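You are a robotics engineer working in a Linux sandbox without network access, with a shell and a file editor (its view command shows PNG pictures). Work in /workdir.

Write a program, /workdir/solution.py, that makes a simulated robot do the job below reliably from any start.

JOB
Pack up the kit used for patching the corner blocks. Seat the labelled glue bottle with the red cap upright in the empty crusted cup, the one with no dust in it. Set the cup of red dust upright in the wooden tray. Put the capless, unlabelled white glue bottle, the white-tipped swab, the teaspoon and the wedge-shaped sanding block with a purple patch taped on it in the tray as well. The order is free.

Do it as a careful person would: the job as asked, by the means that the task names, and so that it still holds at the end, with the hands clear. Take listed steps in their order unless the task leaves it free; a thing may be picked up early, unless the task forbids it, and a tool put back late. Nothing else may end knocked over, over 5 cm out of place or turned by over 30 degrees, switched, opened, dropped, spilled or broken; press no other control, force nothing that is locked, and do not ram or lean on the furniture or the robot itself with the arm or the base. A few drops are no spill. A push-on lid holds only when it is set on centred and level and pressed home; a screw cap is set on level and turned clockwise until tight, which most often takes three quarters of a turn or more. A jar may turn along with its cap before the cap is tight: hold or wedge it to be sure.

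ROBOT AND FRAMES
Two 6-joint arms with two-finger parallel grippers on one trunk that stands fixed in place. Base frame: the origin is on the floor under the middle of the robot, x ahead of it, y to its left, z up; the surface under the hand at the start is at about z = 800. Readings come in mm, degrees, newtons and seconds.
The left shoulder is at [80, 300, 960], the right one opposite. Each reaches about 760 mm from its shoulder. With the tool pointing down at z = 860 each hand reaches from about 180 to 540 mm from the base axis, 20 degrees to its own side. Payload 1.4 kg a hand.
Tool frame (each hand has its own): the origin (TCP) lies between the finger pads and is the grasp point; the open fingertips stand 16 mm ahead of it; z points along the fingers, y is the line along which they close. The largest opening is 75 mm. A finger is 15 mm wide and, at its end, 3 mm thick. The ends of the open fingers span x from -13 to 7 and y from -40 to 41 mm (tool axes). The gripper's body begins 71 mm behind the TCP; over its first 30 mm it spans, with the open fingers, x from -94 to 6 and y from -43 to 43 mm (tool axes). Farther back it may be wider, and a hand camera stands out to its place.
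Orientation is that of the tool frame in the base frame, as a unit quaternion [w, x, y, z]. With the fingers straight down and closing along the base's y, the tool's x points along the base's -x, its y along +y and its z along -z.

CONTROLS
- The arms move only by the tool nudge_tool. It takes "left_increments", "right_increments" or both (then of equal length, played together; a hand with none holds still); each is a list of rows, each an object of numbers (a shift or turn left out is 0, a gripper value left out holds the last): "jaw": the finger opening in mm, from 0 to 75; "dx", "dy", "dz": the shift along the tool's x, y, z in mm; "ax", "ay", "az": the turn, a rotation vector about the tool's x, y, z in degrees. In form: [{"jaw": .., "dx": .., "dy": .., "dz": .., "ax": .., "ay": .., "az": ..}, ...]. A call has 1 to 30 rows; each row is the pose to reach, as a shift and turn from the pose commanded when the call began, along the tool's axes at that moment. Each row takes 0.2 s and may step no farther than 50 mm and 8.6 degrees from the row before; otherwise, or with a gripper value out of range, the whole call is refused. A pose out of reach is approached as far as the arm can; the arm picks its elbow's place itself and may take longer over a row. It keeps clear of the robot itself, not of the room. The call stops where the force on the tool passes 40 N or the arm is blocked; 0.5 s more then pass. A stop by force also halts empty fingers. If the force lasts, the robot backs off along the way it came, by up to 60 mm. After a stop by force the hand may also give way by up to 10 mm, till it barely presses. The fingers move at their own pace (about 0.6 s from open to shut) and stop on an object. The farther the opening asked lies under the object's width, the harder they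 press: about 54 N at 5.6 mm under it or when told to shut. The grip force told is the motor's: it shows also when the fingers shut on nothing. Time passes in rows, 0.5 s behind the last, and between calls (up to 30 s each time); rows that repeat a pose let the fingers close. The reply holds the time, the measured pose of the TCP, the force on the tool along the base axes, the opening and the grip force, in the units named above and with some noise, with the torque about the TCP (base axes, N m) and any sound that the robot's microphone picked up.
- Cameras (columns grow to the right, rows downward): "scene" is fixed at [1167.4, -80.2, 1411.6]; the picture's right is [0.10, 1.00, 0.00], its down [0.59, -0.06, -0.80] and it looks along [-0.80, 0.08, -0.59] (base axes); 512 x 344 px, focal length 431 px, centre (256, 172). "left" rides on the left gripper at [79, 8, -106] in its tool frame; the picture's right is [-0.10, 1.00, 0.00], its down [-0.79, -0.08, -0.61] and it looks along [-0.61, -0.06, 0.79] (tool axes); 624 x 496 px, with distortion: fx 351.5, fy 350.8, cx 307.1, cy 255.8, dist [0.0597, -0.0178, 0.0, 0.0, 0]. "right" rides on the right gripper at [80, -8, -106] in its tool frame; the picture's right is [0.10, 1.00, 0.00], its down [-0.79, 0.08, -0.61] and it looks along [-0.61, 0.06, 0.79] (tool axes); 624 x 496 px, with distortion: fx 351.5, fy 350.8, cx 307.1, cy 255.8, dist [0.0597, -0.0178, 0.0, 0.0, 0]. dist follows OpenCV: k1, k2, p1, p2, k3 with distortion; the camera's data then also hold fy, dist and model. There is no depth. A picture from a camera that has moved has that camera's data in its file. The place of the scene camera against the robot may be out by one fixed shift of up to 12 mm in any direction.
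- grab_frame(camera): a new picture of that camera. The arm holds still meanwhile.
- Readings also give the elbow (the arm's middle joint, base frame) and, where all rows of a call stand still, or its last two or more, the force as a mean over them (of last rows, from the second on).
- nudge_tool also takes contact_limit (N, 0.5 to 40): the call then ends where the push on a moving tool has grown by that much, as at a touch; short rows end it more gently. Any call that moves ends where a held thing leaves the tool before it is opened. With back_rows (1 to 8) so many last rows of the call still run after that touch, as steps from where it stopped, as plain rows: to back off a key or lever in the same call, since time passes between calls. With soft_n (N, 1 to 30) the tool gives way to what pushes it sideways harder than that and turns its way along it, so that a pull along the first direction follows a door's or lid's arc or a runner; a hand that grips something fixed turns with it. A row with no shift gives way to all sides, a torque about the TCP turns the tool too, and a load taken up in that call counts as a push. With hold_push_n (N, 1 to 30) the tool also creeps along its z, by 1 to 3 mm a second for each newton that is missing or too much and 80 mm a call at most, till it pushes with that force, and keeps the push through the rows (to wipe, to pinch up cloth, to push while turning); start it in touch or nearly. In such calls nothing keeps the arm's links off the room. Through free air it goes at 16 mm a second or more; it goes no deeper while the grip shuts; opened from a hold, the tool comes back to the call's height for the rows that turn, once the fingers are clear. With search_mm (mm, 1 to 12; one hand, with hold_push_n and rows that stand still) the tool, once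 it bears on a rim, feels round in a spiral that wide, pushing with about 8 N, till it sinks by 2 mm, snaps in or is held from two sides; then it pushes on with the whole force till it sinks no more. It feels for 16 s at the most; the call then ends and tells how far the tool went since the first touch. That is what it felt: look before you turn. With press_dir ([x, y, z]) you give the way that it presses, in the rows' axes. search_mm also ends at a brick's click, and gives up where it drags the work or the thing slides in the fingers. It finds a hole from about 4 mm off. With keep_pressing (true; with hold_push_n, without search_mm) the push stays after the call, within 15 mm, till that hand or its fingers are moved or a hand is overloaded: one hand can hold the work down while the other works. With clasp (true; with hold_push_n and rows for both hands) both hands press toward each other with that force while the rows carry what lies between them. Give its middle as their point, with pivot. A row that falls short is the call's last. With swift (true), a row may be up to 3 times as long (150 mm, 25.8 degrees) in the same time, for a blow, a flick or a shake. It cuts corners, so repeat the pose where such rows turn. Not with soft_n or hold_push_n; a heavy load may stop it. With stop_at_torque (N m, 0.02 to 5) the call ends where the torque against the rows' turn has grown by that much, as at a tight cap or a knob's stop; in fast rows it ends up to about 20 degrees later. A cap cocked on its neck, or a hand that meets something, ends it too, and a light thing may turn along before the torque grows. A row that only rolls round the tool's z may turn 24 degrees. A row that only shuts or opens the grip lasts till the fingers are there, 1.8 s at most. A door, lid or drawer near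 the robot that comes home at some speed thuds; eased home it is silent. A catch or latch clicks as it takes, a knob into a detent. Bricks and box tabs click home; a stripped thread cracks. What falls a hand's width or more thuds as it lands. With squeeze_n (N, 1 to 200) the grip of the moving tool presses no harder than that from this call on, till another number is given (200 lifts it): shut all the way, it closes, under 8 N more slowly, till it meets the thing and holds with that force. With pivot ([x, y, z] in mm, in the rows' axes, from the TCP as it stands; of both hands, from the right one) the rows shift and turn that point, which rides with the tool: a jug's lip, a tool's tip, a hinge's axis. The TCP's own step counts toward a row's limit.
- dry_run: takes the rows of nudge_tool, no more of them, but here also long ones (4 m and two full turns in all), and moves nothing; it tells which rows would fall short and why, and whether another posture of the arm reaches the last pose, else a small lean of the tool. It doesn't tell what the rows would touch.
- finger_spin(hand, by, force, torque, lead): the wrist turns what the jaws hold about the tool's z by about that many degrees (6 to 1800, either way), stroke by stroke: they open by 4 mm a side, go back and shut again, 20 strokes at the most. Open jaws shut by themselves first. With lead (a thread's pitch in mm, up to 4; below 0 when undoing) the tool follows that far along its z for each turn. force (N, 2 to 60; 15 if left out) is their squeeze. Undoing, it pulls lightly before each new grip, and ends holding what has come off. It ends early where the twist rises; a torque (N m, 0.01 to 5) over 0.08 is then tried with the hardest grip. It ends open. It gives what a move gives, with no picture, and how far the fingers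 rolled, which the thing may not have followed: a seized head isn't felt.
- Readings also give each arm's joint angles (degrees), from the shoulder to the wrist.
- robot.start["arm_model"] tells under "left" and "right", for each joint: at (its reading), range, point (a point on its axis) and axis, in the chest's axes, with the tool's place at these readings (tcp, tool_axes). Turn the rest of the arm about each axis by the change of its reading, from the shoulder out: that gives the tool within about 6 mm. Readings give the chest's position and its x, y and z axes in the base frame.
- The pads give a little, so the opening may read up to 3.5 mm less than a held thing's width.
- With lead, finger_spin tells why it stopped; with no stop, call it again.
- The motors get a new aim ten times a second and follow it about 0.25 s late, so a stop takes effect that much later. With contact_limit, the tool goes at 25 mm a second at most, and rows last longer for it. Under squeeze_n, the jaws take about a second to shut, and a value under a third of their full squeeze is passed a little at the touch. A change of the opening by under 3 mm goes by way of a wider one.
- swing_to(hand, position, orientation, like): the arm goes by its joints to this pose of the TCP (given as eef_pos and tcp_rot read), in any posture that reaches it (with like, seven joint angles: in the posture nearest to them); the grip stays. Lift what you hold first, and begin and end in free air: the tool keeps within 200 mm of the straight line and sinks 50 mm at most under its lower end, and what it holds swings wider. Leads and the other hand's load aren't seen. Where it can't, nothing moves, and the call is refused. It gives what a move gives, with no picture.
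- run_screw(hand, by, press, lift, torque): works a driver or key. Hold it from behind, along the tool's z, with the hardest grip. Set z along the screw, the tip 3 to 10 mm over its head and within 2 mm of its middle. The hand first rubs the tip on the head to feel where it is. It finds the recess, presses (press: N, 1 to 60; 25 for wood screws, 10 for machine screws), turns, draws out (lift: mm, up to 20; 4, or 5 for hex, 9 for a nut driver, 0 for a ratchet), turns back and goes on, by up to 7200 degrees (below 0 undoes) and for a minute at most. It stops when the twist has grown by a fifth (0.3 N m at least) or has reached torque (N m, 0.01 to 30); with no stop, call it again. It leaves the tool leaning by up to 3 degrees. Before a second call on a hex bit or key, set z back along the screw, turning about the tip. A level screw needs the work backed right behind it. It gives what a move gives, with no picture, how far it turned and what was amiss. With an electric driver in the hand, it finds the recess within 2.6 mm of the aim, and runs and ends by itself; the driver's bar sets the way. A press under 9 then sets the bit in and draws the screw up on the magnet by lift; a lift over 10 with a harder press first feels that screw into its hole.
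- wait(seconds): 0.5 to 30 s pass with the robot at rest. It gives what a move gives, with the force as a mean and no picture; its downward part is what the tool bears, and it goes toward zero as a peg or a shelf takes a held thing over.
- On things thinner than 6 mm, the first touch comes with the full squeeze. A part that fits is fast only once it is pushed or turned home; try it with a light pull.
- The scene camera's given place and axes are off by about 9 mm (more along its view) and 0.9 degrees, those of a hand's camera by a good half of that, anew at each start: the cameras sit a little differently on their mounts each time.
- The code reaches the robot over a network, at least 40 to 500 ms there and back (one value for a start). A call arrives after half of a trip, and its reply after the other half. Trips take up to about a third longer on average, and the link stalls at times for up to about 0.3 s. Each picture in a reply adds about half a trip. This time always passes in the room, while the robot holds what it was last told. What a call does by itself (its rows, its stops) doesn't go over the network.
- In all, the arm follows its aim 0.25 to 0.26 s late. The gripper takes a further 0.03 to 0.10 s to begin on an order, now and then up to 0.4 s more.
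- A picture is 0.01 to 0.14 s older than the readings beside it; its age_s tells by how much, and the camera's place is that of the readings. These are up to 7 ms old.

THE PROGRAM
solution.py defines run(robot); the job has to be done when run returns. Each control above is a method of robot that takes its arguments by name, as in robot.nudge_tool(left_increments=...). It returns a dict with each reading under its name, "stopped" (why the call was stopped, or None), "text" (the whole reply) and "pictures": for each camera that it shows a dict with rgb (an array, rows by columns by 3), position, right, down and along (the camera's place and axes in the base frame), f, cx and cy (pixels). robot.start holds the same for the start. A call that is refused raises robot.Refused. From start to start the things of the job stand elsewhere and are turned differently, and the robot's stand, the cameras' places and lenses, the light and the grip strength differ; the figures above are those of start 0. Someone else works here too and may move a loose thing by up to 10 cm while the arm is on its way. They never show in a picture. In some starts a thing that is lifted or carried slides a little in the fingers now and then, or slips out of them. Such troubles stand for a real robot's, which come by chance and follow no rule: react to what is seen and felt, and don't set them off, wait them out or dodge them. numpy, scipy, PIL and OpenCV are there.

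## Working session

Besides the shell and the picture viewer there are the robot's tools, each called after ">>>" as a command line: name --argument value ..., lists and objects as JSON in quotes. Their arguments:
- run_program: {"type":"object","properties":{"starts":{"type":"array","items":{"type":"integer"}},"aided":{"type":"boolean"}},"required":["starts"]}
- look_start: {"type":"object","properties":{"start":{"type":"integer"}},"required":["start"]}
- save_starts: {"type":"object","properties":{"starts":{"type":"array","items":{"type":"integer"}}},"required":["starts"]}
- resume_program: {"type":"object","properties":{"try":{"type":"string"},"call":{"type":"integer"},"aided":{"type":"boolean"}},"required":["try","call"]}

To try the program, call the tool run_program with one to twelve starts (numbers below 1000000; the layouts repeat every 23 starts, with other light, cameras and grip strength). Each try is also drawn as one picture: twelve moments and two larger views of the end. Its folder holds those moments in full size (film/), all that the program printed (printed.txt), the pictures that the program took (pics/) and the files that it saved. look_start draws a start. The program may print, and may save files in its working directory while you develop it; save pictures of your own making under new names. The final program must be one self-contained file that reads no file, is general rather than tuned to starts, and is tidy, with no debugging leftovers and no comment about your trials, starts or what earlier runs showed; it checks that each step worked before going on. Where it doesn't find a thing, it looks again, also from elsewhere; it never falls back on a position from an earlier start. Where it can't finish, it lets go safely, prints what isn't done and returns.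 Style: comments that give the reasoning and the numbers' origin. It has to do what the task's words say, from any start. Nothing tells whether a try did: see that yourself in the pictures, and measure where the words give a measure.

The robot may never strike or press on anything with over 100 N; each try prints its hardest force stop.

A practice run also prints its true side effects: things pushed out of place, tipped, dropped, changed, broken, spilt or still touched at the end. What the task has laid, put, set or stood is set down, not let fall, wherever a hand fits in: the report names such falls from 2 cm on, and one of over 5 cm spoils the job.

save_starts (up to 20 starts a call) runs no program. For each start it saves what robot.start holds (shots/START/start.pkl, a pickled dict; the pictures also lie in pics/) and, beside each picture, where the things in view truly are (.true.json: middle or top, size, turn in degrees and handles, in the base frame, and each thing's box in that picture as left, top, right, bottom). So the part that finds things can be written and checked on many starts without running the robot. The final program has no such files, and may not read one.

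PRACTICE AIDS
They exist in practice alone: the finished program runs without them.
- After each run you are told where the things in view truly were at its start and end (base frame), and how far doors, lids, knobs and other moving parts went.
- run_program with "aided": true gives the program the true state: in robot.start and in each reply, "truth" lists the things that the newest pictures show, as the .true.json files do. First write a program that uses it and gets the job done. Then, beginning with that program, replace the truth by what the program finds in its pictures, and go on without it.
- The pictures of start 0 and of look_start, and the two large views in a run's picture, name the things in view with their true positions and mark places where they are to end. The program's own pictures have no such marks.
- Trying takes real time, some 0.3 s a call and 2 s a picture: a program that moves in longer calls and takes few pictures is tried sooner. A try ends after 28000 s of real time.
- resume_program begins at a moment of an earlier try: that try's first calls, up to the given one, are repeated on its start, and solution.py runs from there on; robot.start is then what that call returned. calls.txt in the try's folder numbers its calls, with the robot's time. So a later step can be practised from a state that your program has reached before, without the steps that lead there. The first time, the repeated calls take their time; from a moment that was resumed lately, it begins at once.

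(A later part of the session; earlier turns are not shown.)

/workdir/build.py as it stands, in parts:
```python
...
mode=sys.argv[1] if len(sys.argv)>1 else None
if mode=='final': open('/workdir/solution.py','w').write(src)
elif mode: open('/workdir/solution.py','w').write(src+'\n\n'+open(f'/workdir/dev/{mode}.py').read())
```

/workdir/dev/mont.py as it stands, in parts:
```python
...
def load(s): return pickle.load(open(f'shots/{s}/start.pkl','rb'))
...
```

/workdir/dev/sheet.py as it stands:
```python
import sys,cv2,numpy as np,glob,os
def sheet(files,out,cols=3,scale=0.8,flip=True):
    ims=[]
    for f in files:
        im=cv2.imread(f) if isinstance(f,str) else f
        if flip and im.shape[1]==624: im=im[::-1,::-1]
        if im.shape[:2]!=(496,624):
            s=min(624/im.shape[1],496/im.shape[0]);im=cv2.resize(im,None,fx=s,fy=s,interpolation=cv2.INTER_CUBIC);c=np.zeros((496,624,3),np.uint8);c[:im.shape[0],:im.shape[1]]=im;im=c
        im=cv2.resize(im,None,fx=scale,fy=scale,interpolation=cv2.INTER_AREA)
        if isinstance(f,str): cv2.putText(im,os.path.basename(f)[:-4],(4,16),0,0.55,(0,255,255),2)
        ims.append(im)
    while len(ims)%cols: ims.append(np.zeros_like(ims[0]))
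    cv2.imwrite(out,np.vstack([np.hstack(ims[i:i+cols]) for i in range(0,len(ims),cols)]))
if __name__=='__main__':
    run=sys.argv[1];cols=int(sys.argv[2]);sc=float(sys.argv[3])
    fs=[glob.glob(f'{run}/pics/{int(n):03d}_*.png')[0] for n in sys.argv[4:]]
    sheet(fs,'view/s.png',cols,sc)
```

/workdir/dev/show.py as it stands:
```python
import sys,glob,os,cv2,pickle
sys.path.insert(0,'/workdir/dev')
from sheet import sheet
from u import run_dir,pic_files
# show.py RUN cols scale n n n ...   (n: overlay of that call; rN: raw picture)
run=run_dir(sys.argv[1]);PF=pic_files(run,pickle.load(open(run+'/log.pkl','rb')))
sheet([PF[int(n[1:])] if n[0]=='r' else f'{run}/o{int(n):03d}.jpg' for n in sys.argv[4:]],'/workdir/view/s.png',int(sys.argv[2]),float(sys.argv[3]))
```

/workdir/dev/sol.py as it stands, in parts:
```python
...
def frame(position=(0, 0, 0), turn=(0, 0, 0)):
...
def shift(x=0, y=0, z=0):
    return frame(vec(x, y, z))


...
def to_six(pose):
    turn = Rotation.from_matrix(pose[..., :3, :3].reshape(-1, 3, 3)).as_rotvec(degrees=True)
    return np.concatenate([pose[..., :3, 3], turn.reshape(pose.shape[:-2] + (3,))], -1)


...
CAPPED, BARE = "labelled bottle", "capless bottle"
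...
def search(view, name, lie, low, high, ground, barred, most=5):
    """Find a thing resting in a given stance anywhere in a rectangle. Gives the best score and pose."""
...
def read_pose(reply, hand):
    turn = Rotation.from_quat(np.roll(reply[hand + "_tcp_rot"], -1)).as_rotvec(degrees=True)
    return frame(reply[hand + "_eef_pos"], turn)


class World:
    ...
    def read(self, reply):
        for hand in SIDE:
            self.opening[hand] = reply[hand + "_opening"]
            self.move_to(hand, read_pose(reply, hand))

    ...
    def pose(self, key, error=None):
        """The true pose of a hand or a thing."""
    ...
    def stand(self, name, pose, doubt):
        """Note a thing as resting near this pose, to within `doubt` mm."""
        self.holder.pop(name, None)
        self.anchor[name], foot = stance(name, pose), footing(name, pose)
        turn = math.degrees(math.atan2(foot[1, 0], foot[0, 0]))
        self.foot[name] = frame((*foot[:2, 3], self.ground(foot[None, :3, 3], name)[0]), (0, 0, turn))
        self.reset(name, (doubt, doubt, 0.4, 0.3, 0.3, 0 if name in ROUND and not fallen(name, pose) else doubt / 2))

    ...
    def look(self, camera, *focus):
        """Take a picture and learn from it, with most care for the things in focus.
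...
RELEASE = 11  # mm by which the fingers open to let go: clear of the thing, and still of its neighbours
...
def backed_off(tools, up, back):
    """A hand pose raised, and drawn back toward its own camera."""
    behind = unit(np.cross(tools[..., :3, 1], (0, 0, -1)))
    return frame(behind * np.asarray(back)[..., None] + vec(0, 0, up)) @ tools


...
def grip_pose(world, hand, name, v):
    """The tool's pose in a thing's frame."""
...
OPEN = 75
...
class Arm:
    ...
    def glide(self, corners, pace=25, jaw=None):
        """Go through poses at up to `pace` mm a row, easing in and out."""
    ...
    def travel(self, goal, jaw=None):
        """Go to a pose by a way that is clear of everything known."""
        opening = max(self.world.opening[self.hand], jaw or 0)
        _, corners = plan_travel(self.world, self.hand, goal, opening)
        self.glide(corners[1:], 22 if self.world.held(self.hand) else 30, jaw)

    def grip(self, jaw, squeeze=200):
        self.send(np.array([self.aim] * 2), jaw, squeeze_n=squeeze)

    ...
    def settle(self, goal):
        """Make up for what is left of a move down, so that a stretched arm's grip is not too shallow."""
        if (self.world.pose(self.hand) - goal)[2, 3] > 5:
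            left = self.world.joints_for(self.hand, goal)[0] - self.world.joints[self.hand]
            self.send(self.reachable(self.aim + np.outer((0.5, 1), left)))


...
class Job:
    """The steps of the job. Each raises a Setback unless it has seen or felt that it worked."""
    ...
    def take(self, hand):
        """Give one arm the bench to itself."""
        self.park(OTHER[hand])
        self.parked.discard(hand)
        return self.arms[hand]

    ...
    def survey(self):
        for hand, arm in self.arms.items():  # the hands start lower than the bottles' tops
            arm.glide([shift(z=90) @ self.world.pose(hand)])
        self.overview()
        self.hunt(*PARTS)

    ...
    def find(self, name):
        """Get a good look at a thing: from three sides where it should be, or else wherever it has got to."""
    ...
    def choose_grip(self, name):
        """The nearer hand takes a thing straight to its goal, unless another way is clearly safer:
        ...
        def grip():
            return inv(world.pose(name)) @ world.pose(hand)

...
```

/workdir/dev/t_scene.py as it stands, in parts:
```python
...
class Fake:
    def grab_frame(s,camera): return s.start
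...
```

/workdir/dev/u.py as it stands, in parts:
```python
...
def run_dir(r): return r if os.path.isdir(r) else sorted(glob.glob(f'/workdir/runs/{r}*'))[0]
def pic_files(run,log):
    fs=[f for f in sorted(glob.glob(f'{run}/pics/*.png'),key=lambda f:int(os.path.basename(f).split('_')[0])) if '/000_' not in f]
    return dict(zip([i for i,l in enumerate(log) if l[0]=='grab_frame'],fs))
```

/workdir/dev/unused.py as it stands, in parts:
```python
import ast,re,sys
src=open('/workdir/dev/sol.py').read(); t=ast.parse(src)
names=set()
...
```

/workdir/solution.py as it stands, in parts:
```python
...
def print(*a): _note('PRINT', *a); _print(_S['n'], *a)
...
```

View /workdir/view/s.png

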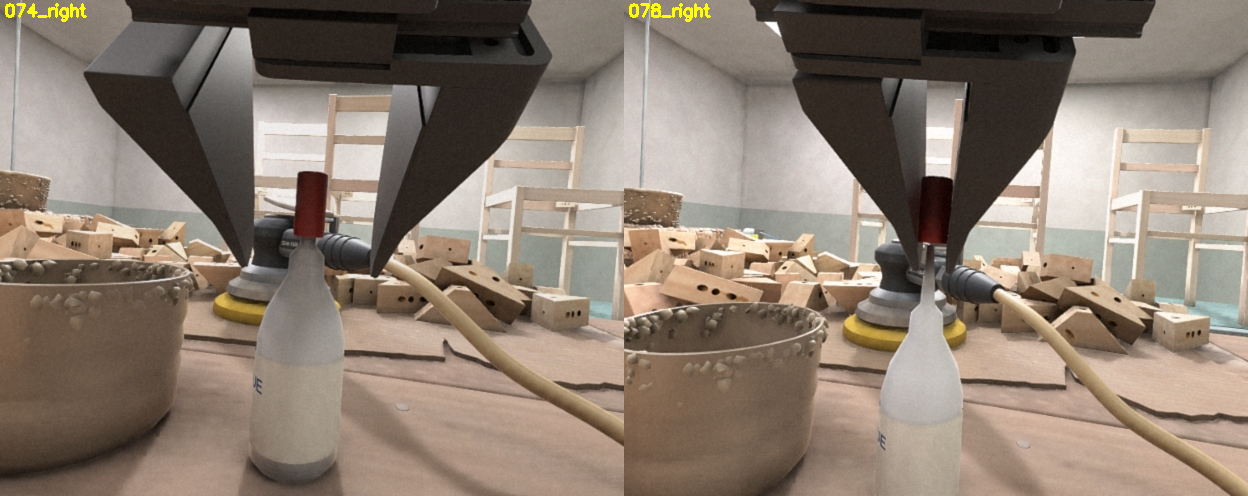

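```bash
cd /workdir && python3 - <<'E'
import pickle,glob,numpy as np,re
for d in sorted(glob.glob('runs/02[236]_*')):
    L=pickle.load(open(d+'/log.pkl','rb')); N=open(d+'/notes.txt').read()
    m=re.search(r'PICK r labelled[^\n]*tilt=(\d+).*?\n *(\d+)   grip 0',N,re.S); i=int(m.group(2))
    a,b,c=L[i-2][2],L[i][2],L[i+1][2]
    print(d[5:],m.group(1),'moved',(np.array(b['right_eef_pos'])-a['right_eef_pos']).round(1),b['right_opening'],b['right_grip_force'],'lift',c['right_opening'],c['right_grip_force'],'carry',L[i+3][2].get('right_opening'),L[i+3][2].get('right_grip_force'))
L=pickle.load(open('runs/026_start19/log.pkl','rb'))
print(L[58][1]); print([{k:round(v,1) for k,v in r.items()} for r in L[59][1]['right_increments']])
rows=L[59][1]['right_increments']
open('dev/probe3.py','w').write('''

def show(robot, r, tag):
    g = robot.grab_frame(camera="right"); T = {t["name"]: t for t in g.get("truth") or []}
    b, c = T.get("labelled thin-glue bottle"), T.get("nozzle cap")
    print(tag, r.get("clock"), r.get("right_eef_pos"), r.get("right_opening"), r.get("right_grip_force"), r.get("right_force"),
          b and (b["centre"], b["tilt"]), c and (c["centre"], c["tilt"]), [l for l in r["text"].split("\\n") if "heard" in l], r.get("stopped"))
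LIFT = %r
''' % rows)
open('solution.py','w').write(open('dev/sol.py').read()+open('dev/probe3.py').read()+'''
def run(robot):
    show(robot, robot.start, "start")
    for i in range(3): show(robot, robot.nudge_tool(right_increments=[{}] * 3), "wait")
    for i in range(8): show(robot, robot.nudge_tool(right_increments=[{"dz": -2.5, "dx": -3.1}]), "up")
''')
E
```

```text
022_start94 56 moved [3.1 0.4 2.6] 10.8 25.8 lift 10.8 24.6 carry 10.8 25.4
023_start13 57 moved [ 2.7  0.3 -1.4] 10.7 27.0 lift 10.7 27.7 carry 10.7 27.4
023_start17 46 moved [-0.5  0.3 -2.1] 12.5 18.6 lift 12.5 18.3 carry 12.5 18.2
023_start18 51 moved [ 1.9 -0.3  1.9] 11.3 18.2 lift 11.3 18.0 carry 11.3 18.5
023_start19 52 moved [3.7 0.3 2.6] 10.8 23.4 lift 10.8 23.7 carry 10.8 22.9
023_start80 47 moved [ 0.1 -0.2 -0.9] 12.3 17.6 lift 12.3 17.3 carry 12.3 17.7
023_start82 58 moved [2.8 0.3 0.9] 10.8 24.0 lift 10.8 23.4 carry 10.8 23.7
023_start9 46 moved [ 0.6 -0.2 -1.1] 13.2 15.3 lift 12.9 16.9 carry 12.9 17.4
023_start94 55 moved [ 1.6 -0.6  1.7] 11.5 17.9 lift 11.5 18.1 carry 11.5 18.4
026_start0 56 moved [1.1 0.4 1. ] 11.9 17.5 lift 11.9 17.7 carry 11.9 18.0
026_start13 56 moved [ 0.9  1.1 -1.2] 11.9 22.3 lift 11.9 21.5 carry 11.9 21.6
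026_start15 54 moved [ 1.4 -0.6  1.2] 12.8 15.1 lift 12.8 15.9 carry 12.8 19.6
026_start17 48 moved [-0.9  0.7 -2.5] 14.3 16.4 lift 14.3 16.3 carry 14.2 16.4
026_start19 52 moved [2.9 1.2 2.8] 10.6 16.1 lift 10.4 25.9 carry 10.4 26.0
026_start82 57 moved [3.2 0.5 1.8] 11.5 24.0 lift 11.5 23.5 carry 11.3 23.3
026_start9 48 moved [ 0.3  0.7 -1.8] 12.3 19.0 lift 12.3 20.3 carry 12.3 19.8
026_start94 54 moved [2.7 0.4 2. ] 11.9 17.9 lift 11.9 17.8 carry 11.9 17.9
{'right_increments': [{'dx': 0.0, 'dy': 0.0, 'dz': 2.708944180085382e-14, 'ax': 4.78544282510088e-16, 'ay': 9.231909403471972e-16, 'az': 5.999748345614194e-16, 'jaw': 0.0}, {'dx': 0.0, 'dy': 0.0, 'dz': 2.708944180085382e-14, 'ax': 4.78544282510088e-16, 'ay': 9.231909403471972e-16, 'az': 5.999748345614194e-16, 'jaw': 0.0}], 'squeeze_n': 20}
[{'dx': -6.5, 'dy': -0.9, 'dz': -10.9, 'ax': 0.1, 'ay': -0.0, 'az': -0.4}, {'dx': -8.0, 'dy': -1.7, 'dz': -16.0, 'ax': 0.1, 'ay': 0.3, 'az': -0.6}, {'dx': -10.6, 'dy': -2.2, 'dz': -22.1, 'ax': 0.2, 'ay': 0.5, 'az': -0.7}, {'dx': -14.4, 'dy': -2.2, 'dz': -27.6, 'ax': 0.2, 'ay': 0.5, 'az': -0.7}, {'dx': -17.3, 'dy': -2.1, 'dz': -32.1, 'ax': 0.2, 'ay': 0.5, 'az': -0.7}, {'dx': -19.6, 'dy': -2.1, 'dz': -35.4, 'ax': 0.2, 'ay': 0.5, 'az': -0.7}]
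```

>>> resume_program --try "026_start19" --call 58 --aided true

```text
start 19: the program ran to its end; ended at 177 s after 23 calls; force stops 0; side effects: spare thin glue/cap is still touched; picture: runs/027_start19/film.png
truly, at the start (base frame, mm): labelled thin-glue bottle middle [687.0, -226.0, 852.0], turned 173.0 degrees; bottle cup top [690.0, -132.0, 803.0], turned -90.0 degrees; taped sanding block middle [530.0, 236.0, 818.0], turned 179.0 degrees; wooden tray top [520.0, -30.0, 808.0], turned -92.0 degrees; red dust cup middle [672.0, 158.0, 832.0], turned 118.0 degrees; bare thin-glue bottle middle [503.0, 112.0, 852.0], turned 102.0 degrees; teaspoon middle [527.0, -388.0, 807.0], turned 36.0 degrees; glue swab middle [478.0, -196.0, 804.0], turned -14.0 degrees; nozzle cap middle [687.0, -226.0, 895.0], turned 173.0 degrees; wooden tray middle [520.0, -30.0, 825.0], turned -90.0 degrees; bottle cup middle [690.0, -130.0, 831.0], turned -90.0 degrees
truly, at the end (base frame, mm): labelled thin-glue bottle middle [686.0, -225.0, 852.0], turned 172.0 degrees; bottle cup top [690.0, -132.0, 803.0], turned -90.0 degrees; taped sanding block middle [530.0, 236.0, 818.0], turned 179.0 degrees; wooden tray top [520.0, -30.0, 808.0], turned -92.0 degrees; red dust cup middle [672.0, 158.0, 832.0], turned 118.0 degrees; bare thin-glue bottle middle [503.0, 112.0, 852.0], turned 102.0 degrees; teaspoon middle [498.0, -22.0, 815.0], turned 97.0 degrees; glue swab middle [474.0, -32.0, 812.0], turned 96.0 degrees; nozzle cap middle [684.0, -226.0, 905.0], turned 172.0 degrees; bottle cup middle [690.0, -130.0, 831.0], turned -90.0 degrees; sander lever middle [877.0, -176.0, 909.0], turned to -0.0 degrees (shut 0.0, open 9.0); air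 sander middle [859.0, -190.0, 861.0], turned -142.0 degrees; sander pad middle [897.0, -160.0, 811.0], turned to 0.0 degrees (shut 0.0, open 360.0); wooden tray middle [520.0, -30.0, 825.0], turned -90.0 degrees; corner block middle [935.0, -338.0, 822.0], turned 85.0 degrees; corner block middle [973.0, -285.0, 819.0], turned 118.0 degrees
truly, parts that move: sander lever turns from 0 (shut) to 9 (open) degrees: -0 at the start, -0 to -0 on the way, -0 at the end; sander pad turns from 0 (shut) to 360 (open) degrees: 0 at the start, 0 to 0 on the way, 0 at the end
start 165.2 [688.8, -223.9, 889.9] 10.6 16.8 [-2.4, -0.1, 0.8] ([687.0, -225.0, 852.0], 1) ([687.0, -225.0, 895.0], 0) [] None
wait 166.6 [688.8, -223.9, 889.9] 10.6 16.5 [-1.8, -0.5, 1.7] ([687.0, -225.0, 852.0], 1) ([687.0, -225.0, 895.0], 1) [] None
wait 167.9 [688.9, -223.9, 889.9] 10.6 16.8 [-2.7, -1.0, -0.7] ([687.0, -225.0, 852.0], 1) ([687.0, -225.0, 895.0], 1) [] None
wait 169.3 [689.0, -223.9, 890.0] 10.4 26.4 [0.2, 0.0, 1.1] ([687.0, -225.0, 852.0], 1) ([687.0, -225.0, 895.0], 1) [] None
up 170.3 [688.9, -223.7, 890.3] 10.4 26.2 [-4.1, -0.8, 0.4] ([687.0, -225.0, 852.0], 1) ([687.0, -225.0, 895.0], 1) [] None
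up 171.2 [688.4, -224.0, 890.4] 10.4 26.7 [-3.1, -1.3, -1.9] ([686.0, -225.0, 852.0], 1) ([687.0, -225.0, 895.0], 1) [] None
up 172.2 [687.8, -223.9, 892.1] 10.4 26.3 [-8.2, -0.9, -2.0] ([686.0, -225.0, 852.0], 0) ([686.0, -225.0, 897.0], 1) ['heard: pop'] None
up 173.2 [687.0, -223.4, 893.8] 10.4 25.1 [-3.3, -0.5, -1.6] ([686.0, -225.0, 852.0], 0) ([685.0, -225.0, 899.0], 1) [] None
up 174.3 [686.8, -223.9, 895.0] 10.4 25.6 [-8.8, -1.7, -2.4] ([686.0, -225.0, 852.0], 0) ([685.0, -225.0, 900.0], 2) [] None
up 175.3 [686.9, -223.5, 897.6] 10.4 25.8 [-1.7, -0.4, -1.9] ([686.0, -225.0, 852.0], 0) ([685.0, -225.0, 902.0], 2) [] None
up 176.2 [686.1, -222.5, 899.1] 10.4 25.2 [-7.4, -2.1, -2.6] ([686.0, -225.0, 852.0], 0) ([685.0, -225.0, 904.0], 2) [] None
up 177.2 [685.5, -223.0, 901.3] 10.4 26.0 [2.9, 0.9, -3.6] ([686.0, -225.0, 852.0], 1) ([684.0, -226.0, 905.0], 2) [] None
```

```bash
cd /workdir && cat > dev/probe4.py <<'E'

def run(robot):
    r = robot.nudge_tool(right_increments=[{}])
    cmd0 = cmd = read_pose(r, "right"); z0 = cmd[2, 3]
    def to(dz, jaw=None, n=2, dx=0, dy=0, **k):
        nonlocal cmd
        goal = shift(dx, dy, dz) @ cmd0; six = to_six(inv(cmd) @ goal); cmd = goal
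        rows = [dict(zip(("dx", "dy", "dz", "ax", "ay", "az"), (six * min(1, (i + 1) / max(1, n - 1))).tolist())) for i in range(n)]
        if jaw is not None: rows = [dict(x, jaw=jaw) for x in rows]
        return robot.nudge_tool(right_increments=rows, **k)
    def st(r):
        T = {t["name"]: t for t in r.get("truth") or []}; b, c = T.get("labelled thin-glue bottle"), T.get("nozzle cap")
        return "z%+.1f op %.1f F %.0f bot %s cap %s %s" % (r["right_eef_pos"][2] - z0, r["right_opening"], r["right_grip_force"], b and (b["centre"], b["tilt"]), c and c["centre"][2], "POP" * ("pop" in r["text"]))
    def cycle(dz, squeeze=20, **k):
        to(dz, 40, 3, squeeze_n=200, **k); a = to(dz, 0, squeeze_n=squeeze, **k); b = to(dz + 35, None, 5, **k)
        print(dz, k, st(a), "|", st(b))
        if "pop" in a["text"] + b["text"]: return False
        to(dz - 10, None, 7, **k); to(dz - 10, 40, squeeze_n=200, **k); return True
    #BODY
E
python3 - <<'E'
t=open('/workdir/dev/probe4.py').read().replace('#BODY','''for dz in [16, 16, 16, 16, 8, 8, 8, 4, 4, 4, 0, 0, 0, 0, 2, 2, 2, -2, -2, -2, -4, -4, -4]:
        if not cycle(dz): break
''')
open('/workdir/solution.py','w').write(open('/workdir/dev/sol.py').read()+t)
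E
```

```text
(no output)
```

>>> resume_program --try "026_start19" --call 57 --aided true

```text
start 19: the program ran to its end; ended at 359 s after 116 calls; force stops 0; side effects: none; picture: runs/028_start19/film.png
truly, at the start (base frame, mm): labelled thin-glue bottle middle [687.0, -226.0, 852.0], turned 173.0 degrees; bottle cup top [690.0, -132.0, 803.0], turned -90.0 degrees; taped sanding block middle [530.0, 236.0, 818.0], turned 179.0 degrees; wooden tray top [520.0, -30.0, 808.0], turned -92.0 degrees; red dust cup middle [672.0, 158.0, 832.0], turned 118.0 degrees; bare thin-glue bottle middle [503.0, 112.0, 852.0], turned 102.0 degrees; teaspoon middle [527.0, -388.0, 807.0], turned 36.0 degrees; glue swab middle [478.0, -196.0, 804.0], turned -14.0 degrees; nozzle cap middle [687.0, -226.0, 895.0], turned 173.0 degrees; wooden tray middle [520.0, -30.0, 825.0], turned -90.0 degrees; bottle cup middle [690.0, -130.0, 831.0], turned -90.0 degrees
truly, at the end (base frame, mm): labelled thin-glue bottle middle [715.0, -221.0, 852.0], turned 158.0 degrees; bottle cup top [690.0, -132.0, 803.0], turned -90.0 degrees; taped sanding block middle [530.0, 236.0, 818.0], turned 179.0 degrees; wooden tray top [520.0, -30.0, 808.0], turned -92.0 degrees; red dust cup middle [672.0, 158.0, 832.0], turned 118.0 degrees; bare thin-glue bottle middle [503.0, 112.0, 852.0], turned 102.0 degrees; teaspoon middle [498.0, -22.0, 815.0], turned 97.0 degrees; glue swab middle [474.0, -32.0, 812.0], turned 96.0 degrees; nozzle cap middle [715.0, -221.0, 895.0], turned 158.0 degrees; bottle cup middle [690.0, -130.0, 831.0], turned -90.0 degrees; sander lever middle [877.0, -176.0, 909.0], turned to -0.0 degrees (shut 0.0, open 9.0); air sander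 middle [859.0, -190.0, 861.0], turned -142.0 degrees; sander pad middle [897.0, -160.0, 811.0], turned to 0.0 degrees (shut 0.0, open 360.0); wooden tray middle [520.0, -30.0, 825.0], turned -90.0 degrees; corner block middle [935.0, -338.0, 822.0], turned 85.0 degrees; corner block middle [973.0, -285.0, 819.0], turned 118.0 degrees
truly, parts that move: sander lever turns from 0 (shut) to 9 (open) degrees: -0 at the start, -0 to -0 on the way, -0 at the end; sander pad turns from 0 (shut) to 360 (open) degrees: 0 at the start, 0 to 0 on the way, 0 at the end
225.0, 867.0], 2) cap 910.0 
8 {} z+11.1 op 10.8 F 24 bot ([698.0, -224.0, 852.0], 1) cap 895.0  | z+21.9 op 10.8 F 24 bot ([691.0, -225.0, 862.0], 3) cap 905.0 
8 {} z+6.7 op 11.0 F 17 bot ([702.0, -223.0, 852.0], 1) cap 895.0  | z+22.3 op 11.0 F 17 bot ([698.0, -224.0, 866.0], 2) cap 909.0 
8 {} z+8.5 op 10.6 F 24 bot ([705.0, -223.0, 852.0], 1) cap 895.0  | z+21.0 op 10.6 F 24 bot ([698.0, -224.0, 863.0], 2) cap 906.0 
4 {} z+6.5 op 10.4 F 17 bot ([706.0, -223.0, 852.0], 1) cap 895.0  | z+18.8 op 10.4 F 17 bot ([700.0, -223.0, 863.0], 3) cap 905.0 
4 {} z+1.8 op 0.0 F 0 bot ([709.0, -222.0, 852.0], 0) cap 895.0  | z+20.9 op 0.0 F 0 bot ([708.0, -222.0, 852.0], 1) cap 895.0 
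4 {} z+1.1 op 0.0 F 0 bot ([709.0, -222.0, 852.0], 2) cap 895.0  | z+19.8 op 0.0 F 0 bot ([708.0, -222.0, 852.0], 2) cap 895.0 
0 {} z+1.7 op 0.0 F 40 bot ([709.0, -221.0, 853.0], 3) cap 896.0  | z+15.1 op 0.0 F 40 bot ([707.0, -222.0, 852.0], 2) cap 895.0 
0 {} z-2.7 op 11.8 F 20 bot ([705.0, -223.0, 852.0], 0) cap 895.0  | z+13.3 op 11.8 F 21 bot ([701.0, -223.0, 867.0], 2) cap 910.0 
0 {} z-4.1 op 11.6 F 21 bot ([707.0, -222.0, 852.0], 1) cap 895.0  | z+12.2 op 11.6 F 22 bot ([702.0, -223.0, 867.0], 2) cap 910.0 
0 {} z-4.6 op 0.0 F 40 bot ([712.0, -219.0, 852.0], 0) cap 895.0  | z+18.4 op 0.0 F 40 bot ([712.0, -219.0, 852.0], 0) cap 895.0 
2 {} z-1.4 op 0.0 F 0 bot ([712.0, -219.0, 852.0], 0) cap 895.0  | z+21.5 op 0.0 F 0 bot ([712.0, -219.0, 852.0], 0) cap 895.0 
2 {} z+0.2 op 0.0 F 0 bot ([712.0, -219.0, 852.0], 0) cap 895.0  | z+20.0 op 0.0 F 0 bot ([712.0, -219.0, 852.0], 0) cap 895.0 
2 {} z-1.3 op 0.0 F 0 bot ([712.0, -219.0, 852.0], 0) cap 895.0  | z+19.3 op 0.0 F 0 bot ([712.0, -219.0, 852.0], 0) cap 895.0 
-2 {} z-1.0 op 0.0 F 40 bot ([712.0, -219.0, 852.0], 0) cap 895.0  | z+14.9 op 0.0 F 40 bot ([712.0, -219.0, 852.0], 0) cap 895.0 
-2 {} z-4.8 op 0.0 F 40 bot ([713.0, -219.0, 852.0], 1) cap 895.0  | z+15.2 op 0.0 F 40 bot ([712.0, -219.0, 852.0], 0) cap 895.0 
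-2 {} z-4.8 op 0.0 F 0 bot ([713.0, -220.0, 852.0], 1) cap 895.0  | z+16.5 op 0.0 F 0 bot ([712.0, -220.0, 852.0], 0) cap 895.0 
-4 {} z-4.4 op 0.0 F 0 bot ([713.0, -220.0, 852.0], 1) cap 895.0  | z+12.8 op 0.0 F 0 bot ([712.0, -220.0, 852.0], 0) cap 895.0 
-4 {} z-6.5 op 0.0 F 0 bot ([713.0, -220.0, 852.0], 1) cap 895.0  | z+13.6 op 0.0 F 0 bot ([713.0, -220.0, 852.0], 0) cap 895.0 
-4 {} z-3.2 op 0.2 F 0 bot ([715.0, -220.0, 852.0], 1) cap 895.0  | z+13.9 op 0.2 F 0 bot ([715.0, -221.0, 852.0], 0) cap 895.0
```

```bash
cd /workdir && head -6 runs/028_start19/printed.txt; python3 - <<'E'
import pickle
L=pickle.load(open('runs/026_start19/log.pkl','rb'))
print(L[58][2]['text']); print(L[59][2]['text'][-500:])
E
python3 dev/show.py 026_start19 1 2 r57 >/dev/null; python3 - <<'E'
import cv2,sys,pickle
sys.path.insert(0,'/workdir/dev')
from u import run_dir,pic_files
import numpy as np
out=[]
for r,n in [('026_start19',57),('023_start19',57),('026_start15',65),('026_start17',56)]:
    d=run_dir(r);PF=pic_files(d,pickle.load(open(d+'/log.pkl','rb')));im=cv2.rotate(cv2.imread(PF[n]),cv2.ROTATE_180)
    out.append(cv2.resize(im[130:340,220:420],None,fx=1.6,fy=1.6,interpolation=cv2.INTER_CUBIC))
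o2=[]
for r,n in [('026_start19',60),('023_start19',60),('026_start15',68),('026_start17',59)]:
    d=run_dir(r);PF=pic_files(d,pickle.load(open(d+'/log.pkl','rb')));im=cv2.rotate(cv2.imread(PF[n]),cv2.ROTATE_180)
    im=(255*(im/255.)**0.6).astype(np.uint8)
    o2.append(cv2.resize(im[160:300,260:380],(320,373),interpolation=cv2.INTER_CUBIC))
cv2.imwrite('/workdir/view/s.png',np.vstack([np.hstack(out),np.hstack(o2)]))
E
```

```text
16 {} z+10.1 op 10.8 F 24 bot ([687.0, -225.0, 852.0], 0) cap 895.0  | z+29.7 op 10.8 F 24 bot ([684.0, -226.0, 871.0], 1) cap 914.0 
16 {} z+10.5 op 11.0 F 17 bot ([689.0, -225.0, 852.0], 0) cap 895.0  | z+30.5 op 11.0 F 18 bot ([686.0, -225.0, 871.0], 1) cap 914.0 
16 {} z+12.6 op 10.8 F 24 bot ([692.0, -224.0, 852.0], 0) cap 895.0  | z+30.4 op 10.8 F 25 bot ([688.0, -225.0, 869.0], 1) cap 912.0 
16 {} z+13.4 op 11.0 F 20 bot ([695.0, -224.0, 852.0], 0) cap 895.0  | z+29.4 op 11.0 F 19 bot ([690.0, -225.0, 867.0], 2) cap 910.0 
8 {} z+11.1 op 10.8 F 24 bot ([698.0, -224.0, 852.0], 1) cap 895.0  | z+21.9 op 10.8 F 24 bot ([691.0, -225.0, 862.0], 3) cap 905.0 
8 {} z+6.7 op 11.0 F 17 bot ([702.0, -223.0, 852.0], 1) cap 895.0  | z+22.3 op 11.0 F 17 bot ([698.0, -224.0, 866.0], 2) cap 909.0 
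clock: 165.2
left_eef_pos: [172.6, 544.4, 1027.2]
left_tcp_rot: [0.068, -0.539, 0.838, 0.048]
left_force: [-1.1, -0.7, 0.3]
left_mean force: [-0.07, -0.4, -0.16]
left_ft_torque: [-0.04, 0.03, -0.02]
left_opening: 75.0
left_grip_force: 0.1
left_joint angles: [-65.1, 1.1, 0.0, 91.8, 77.5, 90.5, 0.4]
left_elbow: [70.9, 323.0, 1224.1]
right_eef_pos: [688.8, -224.0, 889.8]
right_tcp_rot: [0.453, -0.054, 0.889, 0.023]
right_force: [-2.8, -0.5, 0.7]
right_mean force: [-4.16, -0.62, 0.71]
right_ft_torque: [-0.05, 0.04, 0.01]
right_opening: 10.6
right_grip_force: 16.1
right_joint angles: [7.0, 49.6, 0.0, 68.9, 7.5, 90.4, -0.2]
right_elbow: [278.9, -273.1, 1130.9]
right joints allow a turn about the tool's z of: [120.0, -120.0]
chest position: [-0.1, -0.1, 959.9]
chest axes: [[1.0, 0.0, 0.0], [0.0, 1.0, 0.0], [0.0, 0.0, 1.0]]
left_elbow: [70.9, 323.0, 1224.1]
right_eef_pos: [674.9, -226.6, 913.1]
right_tcp_rot: [0.445, -0.059, 0.893, 0.022]
right_force: [6.6, 0.7, -0.4]
right_ft_torque: [0.03, -0.1, -0.03]
right_opening: 10.4
right_grip_force: 25.9
right_joint angles: [6.9, 45.3, 0.0, 70.5, 11.4, 90.3, -0.7]
right_elbow: [266.1, -275.1, 1145.9]
right joints allow a turn about the tool's z of: [120.0, -120.0]
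chest position: [-0.1, -0.1, 959.9]
chest axes: [[1.0, 0.0, 0.0], [0.0, 1.0, 0.0], [0.0, 0.0, 1.0]]
heard: pop
```

View /workdir/view/s.png

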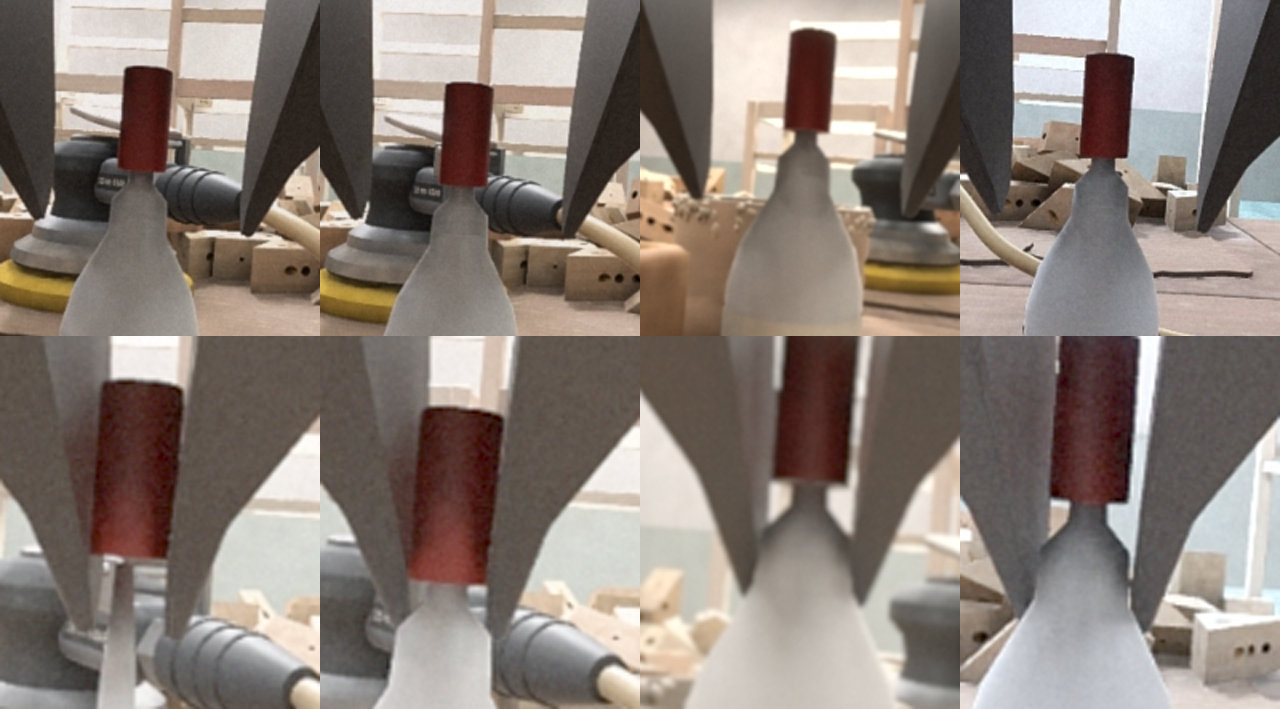

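```bash
cd /workdir && python3 - <<'E'
import cv2,glob,json,numpy as np
out=[]
for r in ['016_start80','016_start82','017_start94']:
    row=[]
    for f in sorted(glob.glob(f'runs/{r}/pics/*_right.png')):
        im=cv2.rotate(cv2.imread(f),cv2.ROTATE_180); c=im[60:330,270:370].astype(int)
        red=((c[...,2]>1.9*c[...,1]+8)&(c[...,2]>1.7*c[...,0])).sum()
        if red>500:
            t=(255*(im[60:420,240:400]/255.)**0.7).astype(np.uint8); cv2.putText(t,r[-2:]+' '+f.split('/')[-1][:3],(2,14),0,.5,(0,255,255),1); row.append(t)
    print(r,len(row)); row=(row+[np.zeros((360,160,3),np.uint8)]*9)[:9]; out.append(np.hstack(row))
cv2.imwrite('view/s.png',np.vstack(out))
E
```

```text
016_start80 8
016_start82 8
017_start94 4
```

View /workdir/view/s.png

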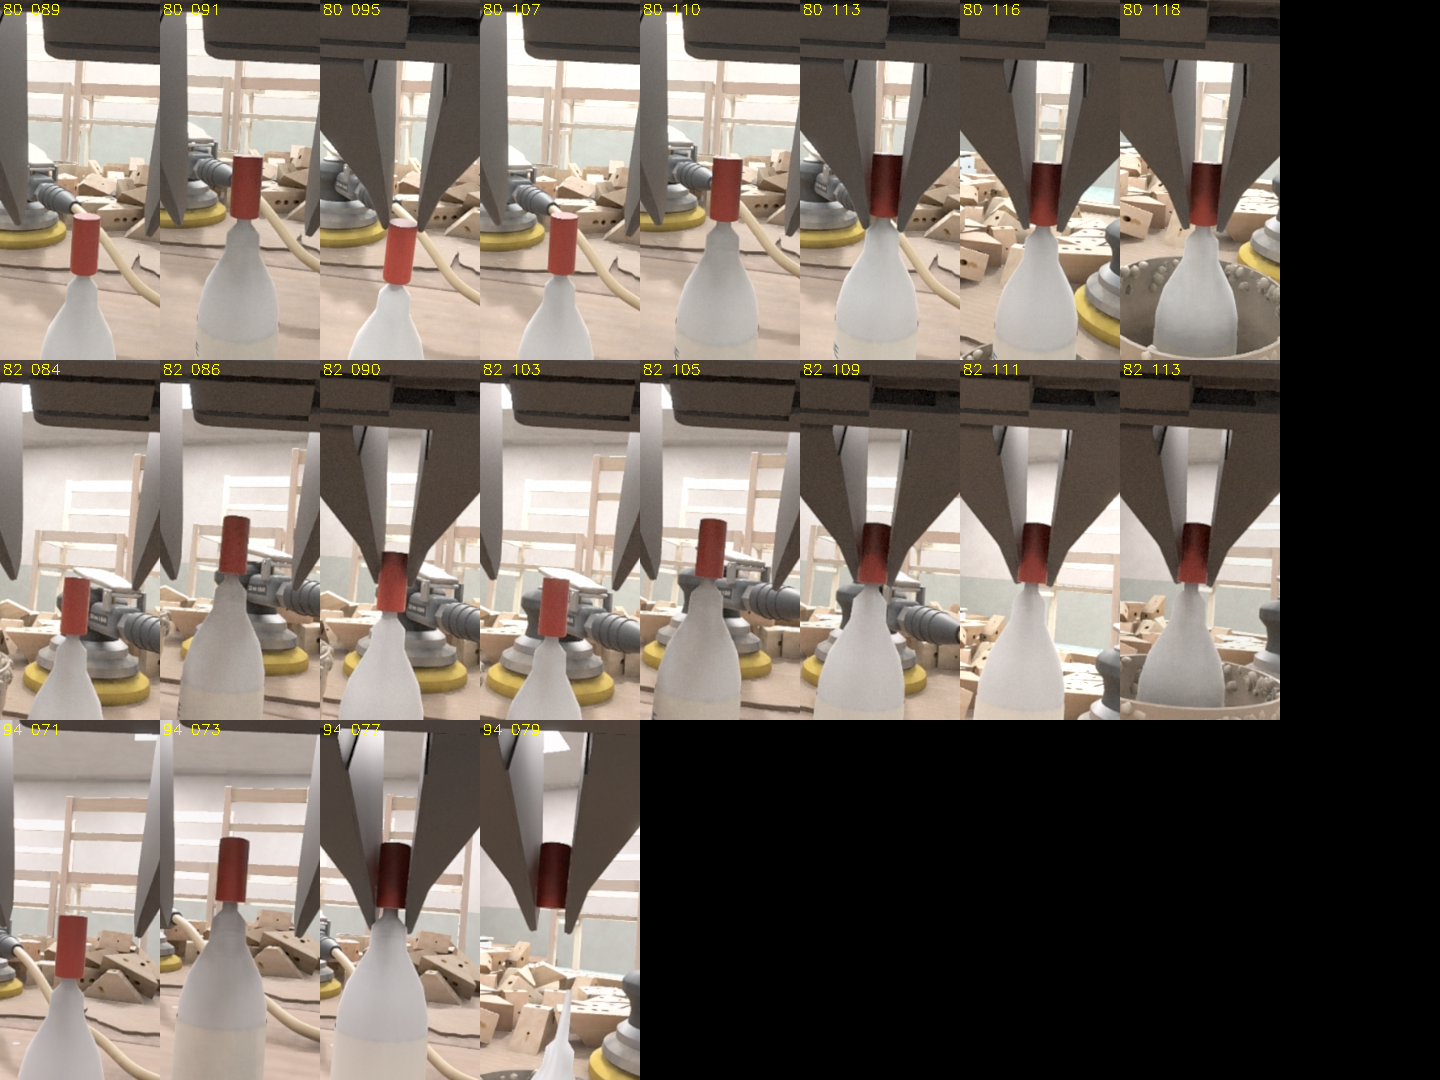

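```bash
cd /workdir && cat > dev/cyc.py <<'E'
# ---- practice only: grip, lift and set down the labelled bottle again and again
import pickle
def run(robot):
    last = {}
    class P:
        Refused, start = robot.Refused, robot.start
        def __getattr__(s, name):
            def f(**k):
                r = getattr(robot, name)(**k)
                for t in r.get("truth") or []: last[t["name"]] = t
                if name == "nudge_tool": last["r"] = r; last["pop"] = last.get("pop") or "pop" in r["text"]
                return r
            return f
    job = Job(P()); world = job.world; job.survey(); job.find(CAPPED)
    hand, plan = job.choose_grip(CAPPED); arm = job.take(hand); R = np.random.default_rng(int(abs(robot.start["left_eef_pos"][0]) * 1000))
    def tool(share): return backed_off(world.pose(CAPPED) @ grip_pose(world, hand, CAPPED, plan), share * 70, share * 25)
    def B(): return np.array(last["labelled thin-glue bottle"]["centre"]), last["labelled thin-glue bottle"]["tilt"]
    def state(): r = last["r"]; return r[hand + "_opening"], r[hand + "_grip_force"], B()[0][2] - r[hand + "_eef_pos"][2], B()[1], bool(last["pop"])
    arm.travel(tool(1), OPEN); world.look(hand, CAPPED); arm.grip(50); arm.glide([tool(.7), tool(.35)], 12); world.look(hand, CAPPED)
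    arm.glide([tool(.15), tool(0)], 8); world.look(hand, CAPPED)
    home = world.pose(CAPPED); off = home[:3, 3] - B()[0]; rec = []; t0 = plan["tilt"]
    SCHEDULE
    try:
        for h, squeeze in todo:
            plan["height"] = h; plan["tilt"] = R.uniform(max(44, t0 - 4), t0 + 3)
            world.stand(CAPPED, frame(B()[0] + off), 1)
            arm.glide([tool(.35)], 12, 50); arm.glide([tool(.15), tool(0)], 8); arm.settle(tool(0))
            at, base = tool(0), world.pose(CAPPED); err = (world.pose(hand) - at)[:3, 3]
            arm.grip(0, squeeze); a = state(); err2 = (world.pose(hand) - at)[:3, 3]
            row = dict(h=h, squeeze=squeeze, tilt=plan["tilt"], err=err, err2=err2, a=a); rec.append(row)
            if a[0] < 3: arm.grip(50); continue
            arm.glide([tool(.2), tool(.45)], 10); row["b"] = state()
            if last["pop"]: break
            back = frame(home[:3, 3] - base[:3, 3]) @ at
            arm.glide([backed_off(at, 85, 30), shift(y=-70) @ backed_off(at, 85, 70), shift(z=50) @ back], 22); row["c"] = state()
            if last["pop"]: break
            arm.glide([shift(z=12 + a[2] - row["c"][2]) @ back], 10)
            low = shift(z=a[2] - row["c"][2]) @ back
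            arm.glide([shift(z=6) @ low, shift(z=-3) @ low], 4); row["d"] = state(); arm.grip(world.opening[hand] + RELEASE); arm.grip(50)
            if last["pop"] or B()[1] > 10: break
    except Setback as e: print(e)
    print(len(rec), "cycles; last:", {k: np.round(v, 1).tolist() for k, v in rec[-1].items()}); pickle.dump(rec, open("cyc.pkl", "wb"))
E
python3 - <<'E'
t=open('/workdir/dev/cyc.py').read().replace('SCHEDULE','''todo = [(R.choice([R.uniform(73, 82), R.uniform(73, 82), R.uniform(96, 100)]), R.choice([20, 40])) for _ in range(30)] + [(R.uniform(82, 96), R.choice([20, 40])) for _ in range(30)]''')
open('/workdir/solution.py','w').write(open('/workdir/dev/sol.py').read()+'\n\n'+t)
E
```

```text
(no output)
```

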